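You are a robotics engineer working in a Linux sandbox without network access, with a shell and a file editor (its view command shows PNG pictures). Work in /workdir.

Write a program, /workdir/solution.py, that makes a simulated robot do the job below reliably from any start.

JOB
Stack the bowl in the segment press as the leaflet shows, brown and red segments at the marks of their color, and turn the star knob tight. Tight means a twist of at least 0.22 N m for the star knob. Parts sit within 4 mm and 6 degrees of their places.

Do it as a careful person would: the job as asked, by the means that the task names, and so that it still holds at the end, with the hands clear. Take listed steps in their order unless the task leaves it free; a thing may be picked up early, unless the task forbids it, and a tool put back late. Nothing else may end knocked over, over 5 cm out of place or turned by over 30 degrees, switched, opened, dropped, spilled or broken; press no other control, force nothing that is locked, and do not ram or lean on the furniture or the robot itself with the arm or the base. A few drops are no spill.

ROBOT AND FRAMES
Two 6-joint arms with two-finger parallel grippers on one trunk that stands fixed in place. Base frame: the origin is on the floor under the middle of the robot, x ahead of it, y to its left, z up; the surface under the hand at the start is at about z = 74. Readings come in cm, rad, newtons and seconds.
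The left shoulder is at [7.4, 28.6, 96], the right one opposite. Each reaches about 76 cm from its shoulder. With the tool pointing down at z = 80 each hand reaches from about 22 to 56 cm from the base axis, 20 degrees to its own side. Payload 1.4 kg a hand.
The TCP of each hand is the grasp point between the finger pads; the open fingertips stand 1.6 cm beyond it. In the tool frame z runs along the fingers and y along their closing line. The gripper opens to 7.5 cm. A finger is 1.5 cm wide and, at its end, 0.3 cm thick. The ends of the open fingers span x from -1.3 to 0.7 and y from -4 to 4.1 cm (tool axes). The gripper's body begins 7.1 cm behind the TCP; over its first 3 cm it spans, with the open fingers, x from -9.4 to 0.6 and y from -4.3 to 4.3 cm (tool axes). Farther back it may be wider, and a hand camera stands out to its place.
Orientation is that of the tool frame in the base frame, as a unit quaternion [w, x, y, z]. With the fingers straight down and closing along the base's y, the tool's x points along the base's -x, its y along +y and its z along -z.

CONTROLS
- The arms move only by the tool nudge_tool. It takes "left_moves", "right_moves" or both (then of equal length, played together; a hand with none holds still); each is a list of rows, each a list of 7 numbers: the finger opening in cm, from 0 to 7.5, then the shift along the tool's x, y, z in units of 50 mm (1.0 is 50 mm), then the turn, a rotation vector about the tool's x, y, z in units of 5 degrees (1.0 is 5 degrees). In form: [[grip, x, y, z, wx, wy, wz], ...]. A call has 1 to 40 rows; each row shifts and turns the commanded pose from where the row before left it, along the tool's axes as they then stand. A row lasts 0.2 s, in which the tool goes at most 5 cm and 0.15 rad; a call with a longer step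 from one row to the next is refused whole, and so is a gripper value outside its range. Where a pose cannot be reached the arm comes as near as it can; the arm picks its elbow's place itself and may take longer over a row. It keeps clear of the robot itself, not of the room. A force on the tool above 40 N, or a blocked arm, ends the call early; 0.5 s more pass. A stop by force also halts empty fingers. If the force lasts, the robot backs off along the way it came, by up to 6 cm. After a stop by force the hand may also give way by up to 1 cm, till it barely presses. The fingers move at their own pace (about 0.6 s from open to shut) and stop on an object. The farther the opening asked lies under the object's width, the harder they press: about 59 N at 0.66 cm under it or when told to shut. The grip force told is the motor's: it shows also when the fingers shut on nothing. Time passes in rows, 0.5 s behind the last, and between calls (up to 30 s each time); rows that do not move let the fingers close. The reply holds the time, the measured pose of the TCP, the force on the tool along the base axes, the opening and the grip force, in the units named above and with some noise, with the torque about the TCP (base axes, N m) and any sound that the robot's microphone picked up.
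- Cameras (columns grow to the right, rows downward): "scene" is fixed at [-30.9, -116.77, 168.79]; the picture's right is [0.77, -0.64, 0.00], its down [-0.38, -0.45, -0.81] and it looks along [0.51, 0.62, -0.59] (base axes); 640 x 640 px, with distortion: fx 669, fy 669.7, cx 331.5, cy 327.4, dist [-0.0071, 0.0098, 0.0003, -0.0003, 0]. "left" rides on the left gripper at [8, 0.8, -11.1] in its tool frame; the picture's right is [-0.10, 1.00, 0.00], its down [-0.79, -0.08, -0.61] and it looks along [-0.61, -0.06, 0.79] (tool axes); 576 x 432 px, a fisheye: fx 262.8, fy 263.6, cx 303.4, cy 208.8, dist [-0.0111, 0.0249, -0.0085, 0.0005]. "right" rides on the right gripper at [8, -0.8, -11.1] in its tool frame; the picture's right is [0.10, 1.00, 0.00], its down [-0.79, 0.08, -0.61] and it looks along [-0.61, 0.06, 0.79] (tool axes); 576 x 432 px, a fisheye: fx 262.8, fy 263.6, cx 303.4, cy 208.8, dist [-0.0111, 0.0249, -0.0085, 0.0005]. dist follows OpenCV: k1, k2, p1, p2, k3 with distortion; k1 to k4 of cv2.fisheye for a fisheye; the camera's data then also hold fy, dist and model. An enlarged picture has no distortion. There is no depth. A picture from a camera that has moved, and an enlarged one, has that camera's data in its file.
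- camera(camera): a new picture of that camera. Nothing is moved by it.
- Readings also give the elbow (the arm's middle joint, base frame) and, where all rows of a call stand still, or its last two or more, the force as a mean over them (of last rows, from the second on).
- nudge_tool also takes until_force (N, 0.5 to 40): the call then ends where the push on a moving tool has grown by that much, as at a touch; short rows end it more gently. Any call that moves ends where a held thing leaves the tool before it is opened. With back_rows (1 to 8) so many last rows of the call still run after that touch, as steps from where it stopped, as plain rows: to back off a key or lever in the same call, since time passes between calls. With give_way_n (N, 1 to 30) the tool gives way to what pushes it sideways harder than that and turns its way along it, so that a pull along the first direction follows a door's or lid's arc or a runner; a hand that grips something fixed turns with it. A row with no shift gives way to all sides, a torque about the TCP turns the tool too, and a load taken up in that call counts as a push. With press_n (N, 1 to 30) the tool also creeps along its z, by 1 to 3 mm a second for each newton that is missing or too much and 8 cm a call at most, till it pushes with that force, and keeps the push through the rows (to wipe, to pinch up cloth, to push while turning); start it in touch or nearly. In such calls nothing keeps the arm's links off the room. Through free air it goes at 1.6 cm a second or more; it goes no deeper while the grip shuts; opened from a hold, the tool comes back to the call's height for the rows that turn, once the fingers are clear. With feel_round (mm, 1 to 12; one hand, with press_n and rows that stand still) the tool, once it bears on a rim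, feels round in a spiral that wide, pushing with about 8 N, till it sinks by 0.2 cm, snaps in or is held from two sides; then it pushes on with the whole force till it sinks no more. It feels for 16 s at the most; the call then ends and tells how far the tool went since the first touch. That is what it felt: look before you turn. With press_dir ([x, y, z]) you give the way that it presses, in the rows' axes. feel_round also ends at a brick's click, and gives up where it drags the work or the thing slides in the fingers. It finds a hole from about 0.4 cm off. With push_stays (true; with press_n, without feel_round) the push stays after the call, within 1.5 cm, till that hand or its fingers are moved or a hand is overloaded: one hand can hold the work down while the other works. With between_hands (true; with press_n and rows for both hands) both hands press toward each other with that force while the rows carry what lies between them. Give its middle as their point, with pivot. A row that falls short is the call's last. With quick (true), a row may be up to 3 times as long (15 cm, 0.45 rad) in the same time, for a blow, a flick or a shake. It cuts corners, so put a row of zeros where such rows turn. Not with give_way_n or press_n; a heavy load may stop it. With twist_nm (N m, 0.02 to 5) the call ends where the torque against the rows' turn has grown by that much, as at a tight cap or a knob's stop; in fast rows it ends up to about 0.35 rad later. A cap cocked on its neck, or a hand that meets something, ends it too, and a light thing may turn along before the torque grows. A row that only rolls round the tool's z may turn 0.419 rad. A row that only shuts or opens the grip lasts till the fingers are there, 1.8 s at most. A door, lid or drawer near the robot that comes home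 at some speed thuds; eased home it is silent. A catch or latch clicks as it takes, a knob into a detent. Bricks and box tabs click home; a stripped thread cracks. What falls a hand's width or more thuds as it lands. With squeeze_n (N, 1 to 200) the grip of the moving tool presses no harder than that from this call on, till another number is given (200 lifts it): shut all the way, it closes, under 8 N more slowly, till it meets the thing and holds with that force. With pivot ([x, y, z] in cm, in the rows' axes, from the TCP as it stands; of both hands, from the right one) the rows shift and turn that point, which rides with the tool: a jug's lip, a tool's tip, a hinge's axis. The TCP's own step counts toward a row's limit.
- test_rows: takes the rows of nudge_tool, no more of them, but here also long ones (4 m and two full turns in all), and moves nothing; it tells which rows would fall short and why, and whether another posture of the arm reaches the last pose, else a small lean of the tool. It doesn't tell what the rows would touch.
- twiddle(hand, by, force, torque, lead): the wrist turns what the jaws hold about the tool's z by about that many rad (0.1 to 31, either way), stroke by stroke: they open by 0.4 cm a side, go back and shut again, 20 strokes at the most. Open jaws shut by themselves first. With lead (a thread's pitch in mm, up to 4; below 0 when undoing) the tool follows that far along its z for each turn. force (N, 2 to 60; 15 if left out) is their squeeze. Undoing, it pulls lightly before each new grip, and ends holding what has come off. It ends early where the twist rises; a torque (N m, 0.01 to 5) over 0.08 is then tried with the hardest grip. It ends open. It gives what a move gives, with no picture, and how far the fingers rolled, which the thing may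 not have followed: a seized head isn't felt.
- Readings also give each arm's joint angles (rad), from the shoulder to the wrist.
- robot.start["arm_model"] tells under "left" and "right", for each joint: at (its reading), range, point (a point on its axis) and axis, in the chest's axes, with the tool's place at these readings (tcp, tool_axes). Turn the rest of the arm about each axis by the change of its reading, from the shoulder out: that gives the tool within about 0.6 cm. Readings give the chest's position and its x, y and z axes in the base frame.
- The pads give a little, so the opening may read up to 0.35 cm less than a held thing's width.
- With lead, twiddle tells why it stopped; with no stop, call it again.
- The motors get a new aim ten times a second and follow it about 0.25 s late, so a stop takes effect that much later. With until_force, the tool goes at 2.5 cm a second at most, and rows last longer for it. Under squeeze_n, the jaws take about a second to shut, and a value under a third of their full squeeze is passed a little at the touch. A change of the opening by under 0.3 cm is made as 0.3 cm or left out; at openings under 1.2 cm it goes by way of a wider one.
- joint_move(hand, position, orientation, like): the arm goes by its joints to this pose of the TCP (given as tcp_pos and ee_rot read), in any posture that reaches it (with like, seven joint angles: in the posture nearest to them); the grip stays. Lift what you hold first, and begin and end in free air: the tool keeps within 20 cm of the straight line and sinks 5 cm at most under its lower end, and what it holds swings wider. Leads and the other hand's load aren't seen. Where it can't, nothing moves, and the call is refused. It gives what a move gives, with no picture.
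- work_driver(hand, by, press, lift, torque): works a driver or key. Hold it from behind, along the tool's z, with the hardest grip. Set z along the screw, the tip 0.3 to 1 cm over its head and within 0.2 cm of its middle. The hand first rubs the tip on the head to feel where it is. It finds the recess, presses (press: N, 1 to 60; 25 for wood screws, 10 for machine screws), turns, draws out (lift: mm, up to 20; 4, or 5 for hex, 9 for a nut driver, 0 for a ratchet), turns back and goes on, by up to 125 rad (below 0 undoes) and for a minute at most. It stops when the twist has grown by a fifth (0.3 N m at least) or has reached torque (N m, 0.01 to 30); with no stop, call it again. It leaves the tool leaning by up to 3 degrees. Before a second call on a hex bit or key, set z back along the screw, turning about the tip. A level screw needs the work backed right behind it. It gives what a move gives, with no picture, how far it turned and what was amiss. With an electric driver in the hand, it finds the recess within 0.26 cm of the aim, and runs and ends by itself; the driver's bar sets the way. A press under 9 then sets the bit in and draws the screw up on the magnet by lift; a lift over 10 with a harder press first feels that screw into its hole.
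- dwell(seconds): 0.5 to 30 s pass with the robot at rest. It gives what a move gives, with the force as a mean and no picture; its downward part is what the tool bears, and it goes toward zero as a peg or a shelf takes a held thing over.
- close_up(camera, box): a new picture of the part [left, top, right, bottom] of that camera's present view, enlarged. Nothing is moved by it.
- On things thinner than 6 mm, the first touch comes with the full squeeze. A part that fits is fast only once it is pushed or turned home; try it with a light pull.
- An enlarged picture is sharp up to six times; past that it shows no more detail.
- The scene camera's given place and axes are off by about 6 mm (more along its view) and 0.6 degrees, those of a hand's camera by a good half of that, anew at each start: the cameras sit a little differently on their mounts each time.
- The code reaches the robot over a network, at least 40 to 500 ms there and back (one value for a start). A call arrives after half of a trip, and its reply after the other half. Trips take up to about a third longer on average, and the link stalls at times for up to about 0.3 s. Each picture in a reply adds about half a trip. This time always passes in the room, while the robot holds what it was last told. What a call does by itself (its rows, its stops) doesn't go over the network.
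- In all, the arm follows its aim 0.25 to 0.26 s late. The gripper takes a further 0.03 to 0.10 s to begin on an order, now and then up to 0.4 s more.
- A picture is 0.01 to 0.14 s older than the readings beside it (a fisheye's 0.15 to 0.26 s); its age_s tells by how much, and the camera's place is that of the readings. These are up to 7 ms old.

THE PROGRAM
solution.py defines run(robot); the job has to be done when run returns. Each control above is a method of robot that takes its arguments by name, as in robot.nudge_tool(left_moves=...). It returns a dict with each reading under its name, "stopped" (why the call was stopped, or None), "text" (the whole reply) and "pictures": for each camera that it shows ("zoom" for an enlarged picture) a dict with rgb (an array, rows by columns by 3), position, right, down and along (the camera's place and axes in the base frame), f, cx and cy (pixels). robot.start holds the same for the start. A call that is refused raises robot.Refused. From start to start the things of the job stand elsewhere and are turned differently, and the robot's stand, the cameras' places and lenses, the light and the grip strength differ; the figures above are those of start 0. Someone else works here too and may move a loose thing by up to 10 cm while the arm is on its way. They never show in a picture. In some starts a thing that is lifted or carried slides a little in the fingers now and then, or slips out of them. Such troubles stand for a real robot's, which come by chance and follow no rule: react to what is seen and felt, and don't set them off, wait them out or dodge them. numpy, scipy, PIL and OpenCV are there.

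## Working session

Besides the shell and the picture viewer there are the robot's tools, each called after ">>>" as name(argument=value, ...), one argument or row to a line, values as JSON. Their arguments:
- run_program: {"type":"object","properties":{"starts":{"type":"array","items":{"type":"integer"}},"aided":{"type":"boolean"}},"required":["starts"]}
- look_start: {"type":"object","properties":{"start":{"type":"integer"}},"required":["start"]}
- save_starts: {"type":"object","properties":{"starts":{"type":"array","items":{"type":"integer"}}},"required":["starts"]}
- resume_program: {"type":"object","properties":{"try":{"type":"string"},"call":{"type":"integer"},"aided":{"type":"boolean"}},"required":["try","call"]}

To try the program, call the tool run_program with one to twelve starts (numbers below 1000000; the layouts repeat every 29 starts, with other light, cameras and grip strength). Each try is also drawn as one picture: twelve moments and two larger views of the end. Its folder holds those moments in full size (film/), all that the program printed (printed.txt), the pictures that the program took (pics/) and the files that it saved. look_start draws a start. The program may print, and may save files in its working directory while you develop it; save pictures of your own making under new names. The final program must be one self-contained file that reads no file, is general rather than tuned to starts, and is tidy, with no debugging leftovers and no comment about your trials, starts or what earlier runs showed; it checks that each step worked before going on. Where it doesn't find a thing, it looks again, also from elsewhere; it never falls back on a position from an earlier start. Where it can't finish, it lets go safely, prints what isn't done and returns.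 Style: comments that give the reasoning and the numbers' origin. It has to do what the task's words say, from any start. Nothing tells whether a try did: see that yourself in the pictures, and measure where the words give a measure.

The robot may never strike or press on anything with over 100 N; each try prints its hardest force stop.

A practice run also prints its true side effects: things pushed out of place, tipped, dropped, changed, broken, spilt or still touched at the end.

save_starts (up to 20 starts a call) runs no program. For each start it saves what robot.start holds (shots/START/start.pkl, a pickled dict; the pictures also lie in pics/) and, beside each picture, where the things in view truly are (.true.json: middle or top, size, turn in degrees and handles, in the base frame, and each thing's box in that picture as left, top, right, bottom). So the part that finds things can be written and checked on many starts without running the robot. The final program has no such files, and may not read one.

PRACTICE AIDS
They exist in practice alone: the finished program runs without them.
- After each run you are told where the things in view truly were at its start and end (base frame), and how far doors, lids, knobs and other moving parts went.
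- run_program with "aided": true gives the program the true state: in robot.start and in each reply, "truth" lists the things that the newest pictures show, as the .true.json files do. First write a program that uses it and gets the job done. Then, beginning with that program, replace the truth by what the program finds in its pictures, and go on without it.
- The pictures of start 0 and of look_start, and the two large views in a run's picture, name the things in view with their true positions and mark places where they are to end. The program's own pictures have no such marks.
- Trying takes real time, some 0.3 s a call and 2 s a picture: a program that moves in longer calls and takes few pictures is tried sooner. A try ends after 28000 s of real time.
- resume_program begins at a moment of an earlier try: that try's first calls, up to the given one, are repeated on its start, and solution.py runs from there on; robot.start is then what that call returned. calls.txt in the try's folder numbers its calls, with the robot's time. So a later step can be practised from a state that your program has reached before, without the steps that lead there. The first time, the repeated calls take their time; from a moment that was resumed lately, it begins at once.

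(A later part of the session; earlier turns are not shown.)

View /tmp/a.png

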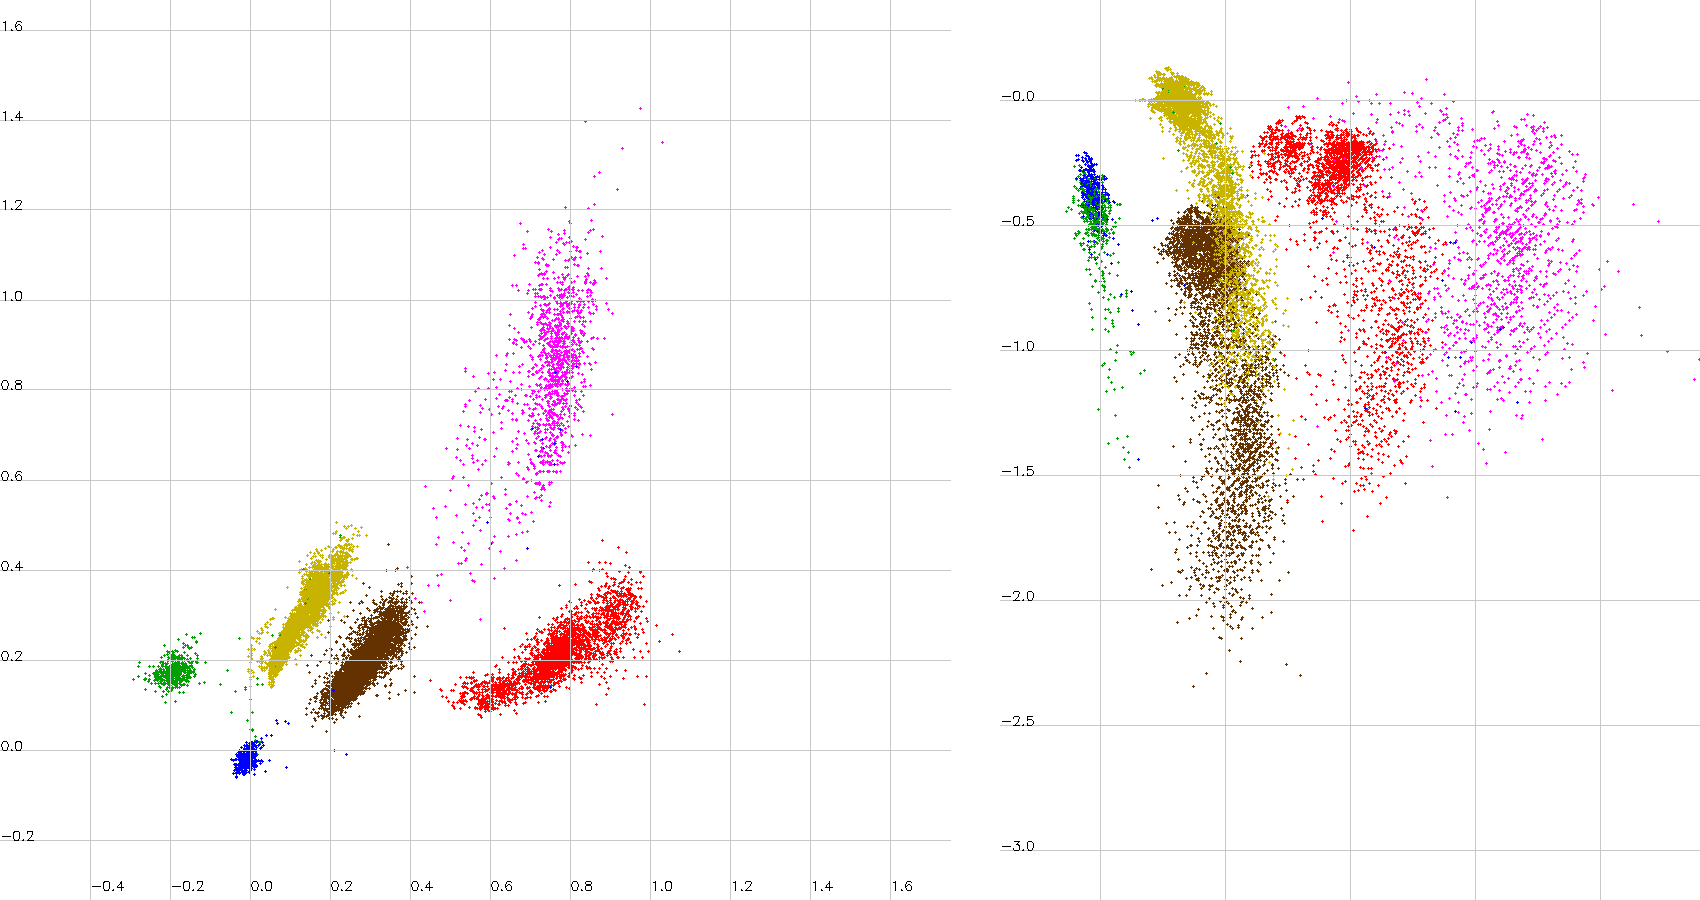

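```bash
cd /workdir; ls -la . dev dev/src runs; wc -l dev/src/*
```

```text
.:
total 68
drwxr-xr-x  7 agent agent  4096 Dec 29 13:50 .
drwxr-xr-x 22 root  root   4096 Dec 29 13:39 ..
drwxr-xr-x  3 agent agent  4096 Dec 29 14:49 dev
drwxr-xr-x  2 agent agent  4096 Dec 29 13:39 pics
drwxr-xr-x 18 agent agent  4096 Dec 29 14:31 runs
drwxr-xr-x 31 agent agent  4096 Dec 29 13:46 shots
-rw-r--r--  1 agent agent 29183 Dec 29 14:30 solution.py
drwxr-xr-x  3 agent agent  4096 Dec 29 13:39 start0

dev:
total 4640
drwxr-xr-x 3 agent agent    4096 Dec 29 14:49 .
drwxr-xr-x 7 agent agent    4096 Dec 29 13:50 ..
-rw-r--r-- 1 agent agent    2414 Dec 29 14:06 ba.py
-rw-r--r-- 1 agent agent    1943 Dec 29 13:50 base0.py
-rw-r--r-- 1 agent agent     409 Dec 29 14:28 build.py
-rw-r--r-- 1 agent agent 4505023 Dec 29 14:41 calibrated.pkl
-rw-r--r-- 1 agent agent    1048 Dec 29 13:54 cam0.py
-rw-r--r-- 1 agent agent    1982 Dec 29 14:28 exp1.py
-rw-r--r-- 1 agent agent    2818 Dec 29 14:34 fingerfit.py
-rw-r--r-- 1 agent agent     930 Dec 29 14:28 hook0.py
-rw-r--r-- 1 agent agent    1459 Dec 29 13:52 kin0.py
-rw-r--r-- 1 agent agent     787 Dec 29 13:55 mont.py
-rw-r--r-- 1 agent agent    3171 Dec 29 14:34 mounts.pkl
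-rw-r--r-- 1 agent agent    3800 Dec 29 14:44 partfit.py
-rw-r--r-- 1 agent agent    1296 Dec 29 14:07 pressfit.py
-rw-r--r-- 1 agent agent    1908 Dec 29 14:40 replay.py
-rw-r--r-- 1 agent agent  147408 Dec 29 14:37 sightings.pkl
drwxr-xr-x 2 agent agent    4096 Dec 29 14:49 src
-rw-r--r-- 1 agent agent    1274 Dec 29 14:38 t_cal.py
-rw-r--r-- 1 agent agent    1359 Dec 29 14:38 t_cal2.py
-rw-r--r-- 1 agent agent    2663 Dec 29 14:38 t_cal3.py
-rw-r--r-- 1 agent agent    2815 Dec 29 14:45 t_col.py
-rw-r--r-- 1 agent agent    1766 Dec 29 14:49 t_find.py
-rw-r--r-- 1 agent agent    1346 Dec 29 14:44 t_parts.py
-rw-r--r-- 1 agent agent    1192 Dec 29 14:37 t_press.py
-rw-r--r-- 1 agent agent    1875 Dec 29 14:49 tools.py

dev/src:
total 92
drwxr-xr-x 2 agent agent  4096 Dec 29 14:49 .
drwxr-xr-x 3 agent agent  4096 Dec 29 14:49 ..
-rw-r--r-- 1 agent agent  2030 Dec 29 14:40 10_geometry.py
-rw-r--r-- 1 agent agent  4127 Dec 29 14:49 20_shapes.py
-rw-r--r-- 1 agent agent 12338 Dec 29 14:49 30_view.py
-rw-r--r-- 1 agent agent  4696 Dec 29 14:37 35_press.py
-rw-r--r-- 1 agent agent  6641 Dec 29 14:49 37_parts.py
-rw-r--r-- 1 agent agent 12340 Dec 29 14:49 38_find.py
-rw-r--r-- 1 agent agent  4635 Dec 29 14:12 40_chain.py
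-rw-r--r-- 1 agent agent  2270 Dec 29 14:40 45_hand.py
-rw-r--r-- 1 agent agent 10397 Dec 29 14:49 50_arm.py

runs:
total 72
drwxr-xr-x 18 agent agent 4096 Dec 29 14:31 .
drwxr-xr-x  7 agent agent 4096 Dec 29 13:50 ..
drwxr-xr-x  4 agent agent 4096 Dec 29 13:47 003_start0
drwxr-xr-x  4 agent agent 4096 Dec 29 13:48 004_start3
drwxr-xr-x  4 agent agent 4096 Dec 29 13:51 005_start0
drwxr-xr-x  4 agent agent 4096 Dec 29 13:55 006_start0
drwxr-xr-x  4 agent agent 4096 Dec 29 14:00 007_start0
drwxr-xr-x  4 agent agent 4096 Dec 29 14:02 008_start0
drwxr-xr-x  4 agent agent 4096 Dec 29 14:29 009_start3
drwxr-xr-x  4 agent agent 4096 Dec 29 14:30 009_start7
drwxr-xr-x  4 agent agent 4096 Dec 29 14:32 010_start14
drwxr-xr-x  4 agent agent 4096 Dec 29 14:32 010_start15
drwxr-xr-x  4 agent agent 4096 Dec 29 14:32 010_start17
drwxr-xr-x  4 agent agent 4096 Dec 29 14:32 010_start23
drwxr-xr-x  4 agent agent 4096 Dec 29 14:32 010_start25
drwxr-xr-x  4 agent agent 4096 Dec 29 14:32 010_start28
drwxr-xr-x  4 agent agent 4096 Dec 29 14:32 010_start3
drwxr-xr-x  4 agent agent 4096 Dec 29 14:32 010_start8
   82 dev/src/10_geometry.py
   91 dev/src/20_shapes.py
  242 dev/src/30_view.py
   86 dev/src/35_press.py
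  116 dev/src/37_parts.py
  213 dev/src/38_find.py
   96 dev/src/40_chain.py
   39 dev/src/45_hand.py
  195 dev/src/50_arm.py
 1160 total
```

```bash
cd /workdir/dev/src; cat 00* 10_geometry.py 20_shapes.py
```

```text
import functools

import cv2
import numpy as np
from scipy.spatial import ConvexHull
from scipy.spatial.transform import Rotation

# ---------------------------------------------------------------------------------------------
# Rigid motions. Lengths are in cm, angles in rad, poses are 4 x 4 matrices.
# ---------------------------------------------------------------------------------------------
X, Y, Z = np.eye(3)
DEG = np.pi / 180


def unit(v):
    v = np.asarray(v, float)
    return v / np.maximum(np.linalg.norm(v, axis=-1, keepdims=True), 1e-12)


def norm(v):
    return float(np.linalg.norm(v))


def turn(vector):
    """The rotation matrix of a rotation vector."""
    return cv2.Rodrigues(np.asarray(vector, float).copy())[0]


def turn_vector(matrix):
    return Rotation.from_matrix(matrix).as_rotvec()


def turn_onto(a, b):
    """The least rotation that takes direction a to direction b."""
    axis = np.cross(a, b)
    return turn(unit(axis) * np.arctan2(norm(axis), np.dot(a, b)))


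def pose(rotation=None, place=(0, 0, 0)):
    out = np.eye(4)
    if rotation is not None:
        out[:3, :3] = rotation
    out[:3, 3] = place
    return out


def shift(place):
    return pose(None, place)


def spin(vector):
    return pose(turn(vector))


def inverse(T):
    return pose(T[:3, :3].T, -T[:3, :3].T @ T[:3, 3])


def carry(T, points):
    return np.asarray(points, float) @ T[:3, :3].T + T[:3, 3]


def nudged(T, step):
    """T shifted by step[:3] and turned about its own origin by step[3:], both in the outer axes."""
    return pose(turn(step[3:]) @ T[:3, :3], T[:3, 3] + step[:3])


def gap(T, goal):
    """The step for which nudged(T, step) is the goal."""
    return np.r_[goal[:3, 3] - T[:3, 3], turn_vector(goal[:3, :3] @ T[:3, :3].T)]


def polar(radius, angle, z=0.0):
    return np.array([radius * np.cos(angle), radius * np.sin(angle), z])


def wrap(angle, period=2 * np.pi):
    return (angle + period / 2) % period - period / 2


def yaw_of(T):
    return np.arctan2(T[1, 0], T[0, 0])
# ---------------------------------------------------------------------------------------------
# Shapes: edges to be matched with pictures, and convex solids that hide or hinder.
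# ---------------------------------------------------------------------------------------------
class Solids:
    """A union of convex solids, each given by its corner points."""

    def __init__(self, corners):
        self.corners = [np.asarray(c, float) for c in corners]
        planes = [np.unique(ConvexHull(c).equations.round(4), axis=0) for c in self.corners]
        most = max(len(p) for p in planes)
        self.planes = np.array([np.vstack([p, np.repeat(p[:1], most - len(p), 0)]) for p in planes])
        self.points = np.vstack(self.corners)
        self.middle = (self.points.min(0) + self.points.max(0)) / 2
        self.radius = float(np.linalg.norm(self.points - self.middle, axis=1).max())

    def distance(self, points):
        """A lower bound of each point's distance from the solids; negative inside."""
        return (self.planes[:, :, :3] @ points.T + self.planes[:, :, 3:]).max(1).min(0)

    def hides(self, points, eye, grown=-0.03):
        """Which points are hidden from the eye. Shrunk a little, a solid spares its own edges."""
        at_point = self.planes[:, :, :3] @ points.T + self.planes[:, :, 3:] - grown
        at_eye = (self.planes[:, :, :3] @ eye + self.planes[:, :, 3] - grown)[:, :, None]
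        slope = at_eye - at_point
        cut = -at_point / np.where(np.abs(slope) < 1e-9, 1e-9, slope)
        enter = np.where(slope <= -1e-9, cut, 0).max(1)
        leave = np.where(slope > -1e-9, cut, 1).min(1)
        return (enter < leave).any(0)


class Shape:
    """Edges are (start, end, one face's normal, the other's, round); a round one shows only as an outline."""

    def __init__(self, edges, solids, spacing=0.2):
        rows = []
        for a, b, n1, n2, is_round in edges:
            count = max(1, round(norm(b - a) / spacing))
            for t in (np.arange(count) + 0.5) / count:
                rows.append(np.r_[a + t * (b - a), unit(b - a), unit(n1), unit(n2), is_round])
        rows = np.array(rows)
        self.points, self.along, self.n1, self.n2 = (rows[:, i:i + 3] for i in (0, 3, 6, 9))
        self.round = rows[:, 12] > 0
        self.solids = Solids(solids)
        self.corners = self.solids.points
        self.radius = float(np.linalg.norm(self.corners, axis=1).max())

    def visible(self, eye):
        """The numbers of the edge points that the eye sees, and which of them lie on the outline."""
        sight = unit(eye - self.points)
        front1, front2 = (sight * self.n1).sum(1) > 0, (sight * self.n2).sum(1) > 0
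        outline = front1 != front2
        index = np.flatnonzero(np.where(self.round, outline, front1 | front2))
        index = index[~self.solids.hides(self.points[index], eye)]
        return index, outline[index]


def prism_corners(polygon, low, high):
    return np.array([[x, y, z] for z in (low, high) for x, y in polygon])


def prism_edges(polygon, low, high):
    """The edges of a counter-clockwise polygon drawn out along z."""
    p = np.c_[polygon, np.zeros(len(polygon))]
    sides = unit(np.cross(np.roll(p, -1, 0) - p, Z))
    edges = []
    for i, a in enumerate(p):
        b = p[(i + 1) % len(p)]
        edges += [(a + low * Z, b + low * Z, sides[i], -Z, False), (a + high * Z, b + high * Z, sides[i], Z, False),
                  (a + low * Z, a + high * Z, sides[i], sides[i - 1], sides[i] @ sides[i - 1] > np.cos(25 * DEG))]
    return edges


def regular(radius, sides=24, phase=0.0):
    return [polar(radius, phase + 2 * np.pi * i / sides)[:2] for i in range(sides)]


def rectangle(x0, x1, y0, y1):
    return [(x0, y0), (x1, y0), (x1, y1), (x0, y1)]


def painted(polygon, z, facing=Z):
    """The border of a mark or a hole on a level face."""
    p = np.c_[polygon, np.full(len(polygon), z)]
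    return [(a, b, facing, facing, False) for a, b in zip(p, np.roll(p, -1, 0))]


def placed(T, edges):
    R = T[:3, :3]
    return [(carry(T, a), carry(T, b), R @ n1, R @ n2, r) for a, b, n1, n2, r in edges]

cat: '00*': No such file or directory
```

```bash
cd /workdir/dev/src; cat 30_view.py 35_press.py
```

```text
# ---------------------------------------------------------------------------------------------
# Pictures, and fitting a shape's edges to them.
# ---------------------------------------------------------------------------------------------
def camera_pose(picture):
    axes = np.array([picture["right"], picture["down"], picture["along"]]).T
    return pose(Rotation.from_matrix(axes).as_matrix(), picture["position"])


# Each material's colours lie along a line in (ln R/G, ln G/B), with the grey of the board at zero.
HUES = {"grey": (-0.02, -0.02, 0.04, 0.03), "green": (-0.22, 0.18, -0.14, 0.22), "maple": (0.05, 0.19, 0.26, 0.5),
        "walnut": (0.19, 0.1, 0.41, 0.35), "padauk": (0.58, 0.12, 1.0, 0.38), "orange": (0.56, 0.48, 0.83, 1.2),
        "yellow": (0.12, 0.85, 0.25, 1.5)}


def hue_table():
    grid = np.stack(np.mgrid[:256, :256], -1) / 100 - 0.6
    distances = []
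    for line in HUES.values():
        start, span = np.array(line[:2]), np.subtract(line[2:], line[:2])
        share = np.clip((grid - start) @ span / (span @ span), 0, 1)
        distances.append(np.linalg.norm(grid - start - share[..., None] * span, axis=-1))
    return np.argmin(distances, 0)


HUE_TABLE = hue_table()


def chroma(rgb, grey):
    logs = np.log((rgb + np.float32(4)) / np.asarray(grey, np.float32))
    return logs[..., :2] - logs[..., 1:]


class View:
    """A square picture free of distortion, with the pose of its camera and a mask of what the hand hides."""

    def __init__(self, rgb, f, centre, camera, grey):
        self.rgb, self.f, self.centre, self.pose, self.grey = rgb, float(f), np.array(centre, float), camera, grey
        self.size = rgb.shape[0]
        self.blind = np.zeros(rgb.shape[:2], np.uint8)
        self.maps = {}

    def smooth(self):
        return cv2.GaussianBlur(self.rgb.astype(np.float32), (0, 0), 1.2)

    def slopes(self):
        """Slopes relative to the brightness around, so that a contrast is the same in light and in shade
        (the 14 keeps the grain in black down), split into brightness and two colour parts."""
        around = cv2.blur(cv2.blur(self.smooth, (13, 13)), (13, 13)) + 14
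        mix = np.array([[1 / 3, 1 / 3, 1 / 3], [1.3, -1.3, 0], [0, 1.3, -1.3]], np.float32)
        return [cv2.transform(cv2.Sobel(self.smooth, -1, *order, scale=1 / 8) / around, mix)
                for order in ((1, 0), (0, 1))]

    def hues(self):
        index = np.clip((chroma(self.smooth, self.grey) + 0.6) * 100, 0, 255).astype(np.uint8)
        return HUE_TABLE[index[..., 0], index[..., 1]]

    def mask(self, colour):
        """Which pixels have a material's colour. Steel is grey, or mirrors the table; black is dark grey."""
        if colour == "steel":
            return self.mask("grey") | self.mask("green")
        if colour == "black":
            value = self.smooth.max(-1)
            return self.mask("grey") & (value < 0.66 * max(np.percentile(value[::4, ::4], 70), 0.8 * self.grey[1]))
        return self.hues == list(HUES).index(colour)

    def edge_map(self, sector, width):
        """From 0 to 1, whether an edge with one of eight directions passes within about width pixels."""
        if (sector, width) not in self.maps:
            nx, ny = float(np.cos(sector * np.pi / 8)), float(np.sin(sector * np.pi / 8))
            dx, dy = self.slopes
            power = np.maximum(np.square(dx * nx + dy * ny).sum(-1) - 2 * np.square(dy * nx - dx * ny).sum(-1), 0)
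            strength = np.where(self.blind > 0, 0.3, power / (power + 0.03 ** 2)).astype(np.float32)
            self.maps[sector, width] = cv2.blur(cv2.dilate(strength, np.ones((width, width))), (width, width))
        return self.maps[sector, width]

    def towards(self, point, radius, scale):
        """The view of a camera in the same place that looks straight at a point, at scale pixels per cm."""
        size, distance = int(2 * radius * scale) + 1, norm(point - self.eye)
        camera = pose(turn_onto(self.pose[:3, 2], unit(point - self.eye)) @ self.pose[:3, :3], self.eye)
        part = View(np.zeros((size, size, 3)), scale * distance, [size // 2] * 2, camera, self.grey)
        pixels = self.project(self.eye + 10 * part.rays(np.stack(np.mgrid[:size, :size][::-1], -1)))
        shrink = self.scale(point) / scale
        source = cv2.GaussianBlur(self.rgb, (0, 0), 0.4 * shrink) if shrink > 1.5 else self.rgb
        part.rgb = cv2.remap(source, pixels.astype(np.float32), None, cv2.INTER_LINEAR, None, cv2.BORDER_REPLICATE)
        part.blind = (~self.shows(pixels, 1)).astype(np.uint8)
        return part

    @property
    def eye(self):
        return self.pose[:3, 3]

    def project(self, points):
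        local = (np.asarray(points, float) - self.eye) @ self.pose[:3, :3]
        return self.centre + self.f * local[..., :2] / np.maximum(local[..., 2:], 0.5)

    def rays(self, pixels):
        flat = (np.asarray(pixels, float) - self.centre) / self.f
        return unit(np.concatenate([flat, np.ones_like(flat[..., :1])], -1)) @ self.pose[:3, :3].T

    def on_level(self, pixels, z):
        rays = self.rays(pixels)
        return self.eye + rays * ((z - self.eye[2]) / rays[..., 2:])

    def scale(self, point):
        """Pixels per cm at a point."""
        return self.f / max((point - self.eye) @ self.pose[:3, 2], 0.5)

    def shows(self, pixels, border=3):
        inside = ((pixels > border) & (pixels < self.size - 1 - border)).all(-1)
        index = np.clip(pixels, 0, self.size - 1).astype(int)
        return inside & (self.blind[index[..., 1], index[..., 0]] == 0)

    def silhouette(self, solids, T, first=None):
        """A mask of the solids, or of the first so many of them."""
        mask = np.zeros((self.size, self.size), np.uint8)
        for corners in solids.corners[:first]:
            pixels = np.clip(self.project(carry(T, corners)), -4000, 4000)
            cv2.fillConvexPoly(mask, cv2.convexHull(np.round(pixels * 4).astype(np.int32)), 1, shift=2)
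        return mask

    def contrast(self, pixels, normals):
        """How strong an edge with that normal is at those pixels; crossing edges count against it."""
        where = pixels.astype(np.float32)
        dx, dy = (cv2.remap(s, where, None, cv2.INTER_LINEAR) for s in self.slopes)
        nx, ny = normals[..., :1].astype(np.float32), normals[..., 1:].astype(np.float32)
        across, along = dx * nx + dy * ny, dy * nx - dx * ny
        return np.sqrt(np.maximum((across ** 2).sum(-1) - 2 * (along ** 2).sum(-1), 0))


class Outline:
    """The edge points of a posed shape that a view shows, with their normals in the picture."""

    def __init__(self, view, shape, T, hiders=(), most=700):
        index, outer = shape.visible(carry(inverse(T), view.eye))
        keep = view.shows(view.project(carry(T, shape.points[index])))
        for solids, where in hiders:
            back = inverse(where)
            keep &= ~solids.hides(carry(back @ T, shape.points[index]), carry(back, view.eye), 0.03)
        stride = int(keep.sum()) // most + 1
        self.index, self.outer = index[keep][::stride], outer[keep][::stride]
        self.points = carry(T, shape.points[self.index])
        self.pixels = view.project(self.points)
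        along = unit(view.project(self.points + 0.01 * shape.along[self.index] @ T[:3, :3].T) - self.pixels)
        self.normals = along[:, ::-1] * [1, -1]
        self.view, self.origin = view, T[:3, 3]

    def __len__(self):
        return len(self.index)

    def jacobian(self):
        """How far each point moves along its normal for a step of the shape (see nudged)."""
        view = self.view
        local = (self.points - view.eye) @ view.pose[:3, :3]
        outward = -(self.normals * local[:, :2]).sum(1) / local[:, 2]
        push = (view.f / local[:, 2:] * np.c_[self.normals, outward]) @ view.pose[:3, :3].T
        return np.c_[push, np.cross(self.points - self.origin, push)]

    def edges(self, reach):
        """The picture's edges on each normal: their offsets in pixels, and weights from 0 to 1."""
        offsets = np.arange(-reach - 1, reach + 2)
        pixels = self.pixels[:, None] + offsets[None, :, None] * self.normals[:, None]
        along = 2.0 * (self.normals[:, ::-1] * [1, -1])[:, None]
        strength = sum(self.view.contrast(pixels + k * along, self.normals[:, None]) for k in (-1, 0, 1)) / 3
        before, here, after = strength[:, :-2], strength[:, 1:-1], strength[:, 2:]
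        peak = (here > before) & (here >= after) & self.view.shows(pixels[:, 1:-1])
        fine = 0.5 * (before - after) / np.minimum(before - 2 * here + after, -1e-6)
        # After the blur, a step of 10 % in tone rises by 0.025 a pixel; grain stays under half of that.
        return offsets[1:-1] + np.clip(fine, -0.5, 0.5), peak * here ** 2 / (here ** 2 + 0.02 ** 2) * (here > 0.006)


class Fit:
    """A pose found in a picture. match is the share of the visible edge points that lie on an edge."""

    def __init__(self, T, match=0.0, count=0, information=None):
        self.pose, self.match, self.count, self.information = T, match, count, information
        self.score = 0.0


def fit_edges(view, shape, guess, spread, reach=8, hiders=(), prior=None):
    """Pull a shape's edges onto the picture's, first softly from reach pixels away, then sharply.

    spread (six values, as a step) tells how far the pose may be from prior, which is guess unless given.
    """
    T, prior = guess, guess if prior is None else prior
    stiffness = np.diag(1 / np.square(spread)) if np.ndim(spread) == 1 else np.linalg.inv(spread)
    widths = np.geomspace(max(reach / 2, 1.2), 0.9, 3 if reach < 8 else 4)
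    for width in widths:
        outline = Outline(view, shape, T, hiders)
        if len(outline) < 12:
            return Fit(guess)
        offsets, weights = outline.edges(int(2.5 * width) + 2)
        J, step, pull = outline.jacobian(), np.zeros(6), gap(T, prior)
        # Neighbouring points share their errors, so all of them count as 40 independent ones at the most.
        share = min(1.0, 40 / len(outline)) / width ** 2
        for _ in range(8):
            near = weights * np.exp(-0.5 * ((offsets - (J @ step)[:, None]) / width) ** 2)
            total = near.sum(1)
            target = (near * offsets).sum(1) / np.maximum(total, 1e-9)
            trust = share * total / (total + 0.25)
            information = J.T @ (trust[:, None] * J)
            step = np.linalg.solve(information + stiffness, J.T @ (trust * target) + stiffness @ pull)
        T = nudged(T, step)
    hits = (weights * (np.abs(offsets - (J @ step)[:, None]) < 1.6)).max(1)
    return Fit(T, float(hits.mean()), len(outline), information)


def edge_scores(outline, shifts, width):
    """The share of an outline that lies on the picture's edges, for each shift in pixels."""
    sectors = np.round(np.arctan2(outline.normals[:, 1], outline.normals[:, 0]) / (np.pi / 8)).astype(int) % 8
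    scores = np.zeros(len(shifts))
    for sector in np.unique(sectors):
        where = (outline.pixels[sectors == sector][:, None] + shifts).astype(np.float32)
        scores += cv2.remap(outline.view.edge_map(sector, width), where, None, cv2.INTER_NEAREST).sum(0)
    return scores / max(len(outline), 1)


def square_grid(reach, step):
    line = step * np.arange(-(reach // step), reach // step + 1)
    return np.stack(np.meshgrid(line, line), -1).reshape(-1, 2)


def swung(view, T, pixels):
    """T moved across the line of sight by so many pixels."""
    centre = view.project(T[:3, 3])
    return pose(T[:3, :3], view.eye + view.rays(centre + pixels) * norm(T[:3, 3] - view.eye))


def slide_onto_edges(view, shape, guess, reach, hiders=(), tries=3):
    """Poses within reach cm across the line of sight at which the shape's edges fit best."""
    pixel_reach = reach * view.scale(guess[:3, 3])
    step = max(2, int(pixel_reach / 25))
    shifts = square_grid(pixel_reach, step)
    scores = edge_scores(Outline(view, shape, guess, hiders, most=220), shifts, step // 2 * 2 + 3)
    found = []
    for _ in range(tries):
        best = shifts[scores.argmax()]
        scores[np.linalg.norm(shifts - best, axis=1) < max(8, pixel_reach / 6)] = -1
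        found.append(swung(view, guess, best))
    return found
# ---------------------------------------------------------------------------------------------
# The press. Its origin is on the board under the rod, its x points at a red mark. The sizes of
# the press and of the parts are measured from enlarged pictures of them.
# ---------------------------------------------------------------------------------------------
TABLE, BOARD = 74.0, 75.5
BASE_TOP, FLOOR, BOSS_TOP, FENCE_TOP, ROD_TOP = 1.96, 2.6, 3.0, 3.21, 15.8
POCKETS = 30 * DEG * np.arange(12)  # marks alternate with plain pockets: red, plain, brown, plain
FLOOR_MARK, FENCE_MARK = rectangle(5.96, 7.34, -1.0, 1.0), rectangle(8.18, 8.74, -1.3, 1.3)


def press_shape():
    base, plate, rod = rectangle(-9.5, 9.5, -9.5, 9.5), regular(9.39, 36), regular(0.487, 16)
    boss, fence = regular(5.38 / np.cos(15 * DEG), 12, 15 * DEG), rectangle(8.02, 8.89, -1.93, 1.93)
    edges = painted(base, BASE_TOP) + painted(plate, FLOOR) + painted(boss, BOSS_TOP)
    edges += [e for e in prism_edges(rod, BOSS_TOP + 0.3, ROD_TOP - 1.0) if e[4]]
    solids = [prism_corners(base, 0, BASE_TOP), prism_corners(regular(9.39, 12), BASE_TOP, FLOOR),
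              prism_corners(boss, FLOOR, BOSS_TOP), prism_corners(regular(0.487, 8), BOSS_TOP, ROD_TOP)]
    for number, angle in enumerate(POCKETS):
        T = spin(Z * angle)
        edges += placed(T, painted(fence, FENCE_TOP))
        solids.append(carry(T, prism_corners(fence, FLOOR, FENCE_TOP)))
        if number % 2 == 0:
            edges += placed(T, painted(FLOOR_MARK, FLOOR + 0.01) + painted(FENCE_MARK, FENCE_TOP + 0.01))
    for x, y in rectangle(-8.25, 8.25, -8.25, 8.25):
        edges += placed(shift([x, y, 0]), painted(regular(0.6, 6), 2.36))
    return Shape(edges, solids)


PRESS = press_shape()


def from_above(views, level, corner, cells, cell):
    """The views laid onto a level plane, rows along x and columns along y, and which cells they cover."""
    rows, columns = np.mgrid[:cells[0], :cells[1]]
    points = np.stack([corner[0] + cell * rows, corner[1] + cell * columns, np.full(rows.shape, level)], -1)
    picture, seen = np.zeros(points.shape, np.float32), np.zeros(rows.shape, bool)
    for view in views:
        pixels = view.project(points).astype(np.float32)
        shown = view.shows(pixels) & ~seen
        smooth = cv2.GaussianBlur(view.rgb, (0, 0), 2.0)
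        picture[shown] = cv2.remap(smooth, pixels, None, cv2.INTER_LINEAR)[shown]
        seen |= shown
    return picture, seen


def guess_press(views, near, reach):
    """The pose within reach of near at which a drawing of the press from above fits best, and how well."""
    cell, half = 0.5, 23
    cells = 2 * (int(reach / cell) + half) + 1
    corner = np.asarray(near[:2]) - cell * (cells // 2)
    picture, seen = from_above(views, BOARD + FLOOR, corner, (cells, cells), cell)
    if seen.sum() < 500:
        return 0.0, None
    picture[~seen] = np.median(picture[seen], axis=0)

    def features(rgb):
        red = np.maximum(rgb[..., 0] - rgb[..., 1], 0)
        return cv2.GaussianBlur(np.dstack([rgb[..., 1], 2 * red]), (0, 0), 1.0)

    picture, best = features(picture), (0.0, None)
    for yaw in np.arange(0, 120, 5) * DEG:
        drawing = np.full((2 * half + 1, 2 * half + 1, 3), 90, np.float32)
        patches = [(0, regular(9.2), (200, 200, 200))]
        patches += [(angle, mark, (75, 60, 55) if number % 2 else (200, 60, 50))
                    for number, angle in enumerate(POCKETS[::2]) for mark in (FLOOR_MARK, FENCE_MARK)]
        for angle, polygon, colour in patches:
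            pixels = (np.array(polygon) @ turn(Z * (yaw + angle))[:2, :2].T / cell + half)[:, ::-1]
            cv2.fillConvexPoly(drawing, np.round(16 * pixels).astype(np.int32), colour, shift=4)
        scores = cv2.matchTemplate(picture, features(drawing), cv2.TM_CCOEFF_NORMED)
        row, column = np.unravel_index(scores.argmax(), scores.shape)
        if scores[row, column] > best[0]:
            place = corner + cell * (np.array([row, column]) + half)
            best = float(scores[row, column]), pose(turn(Z * yaw), [*place, BOARD])
    return best


def find_press(view, near, reach, hiders=()):
    """Fit the press to a view that shows all of it. The marks repeat every 120 degrees; the base does not."""
    score, guess = guess_press([view], near, reach)
    if score < 0.3:
        return Fit(None)
    loose = [3, 3, 3, 0.1, 0.1, 0.1]
    rough = fit_edges(view, PRESS, guess, loose, 24).pose
    turned = [rough @ spin(Z * third * 120 * DEG) for third in range(3)]
    fits = [fit_edges(view, PRESS, T, loose, 8, [(solids, T @ seat) for solids, seat in hiders]) for T in turned]
    return max(fits, key=lambda fit: fit.match)
```

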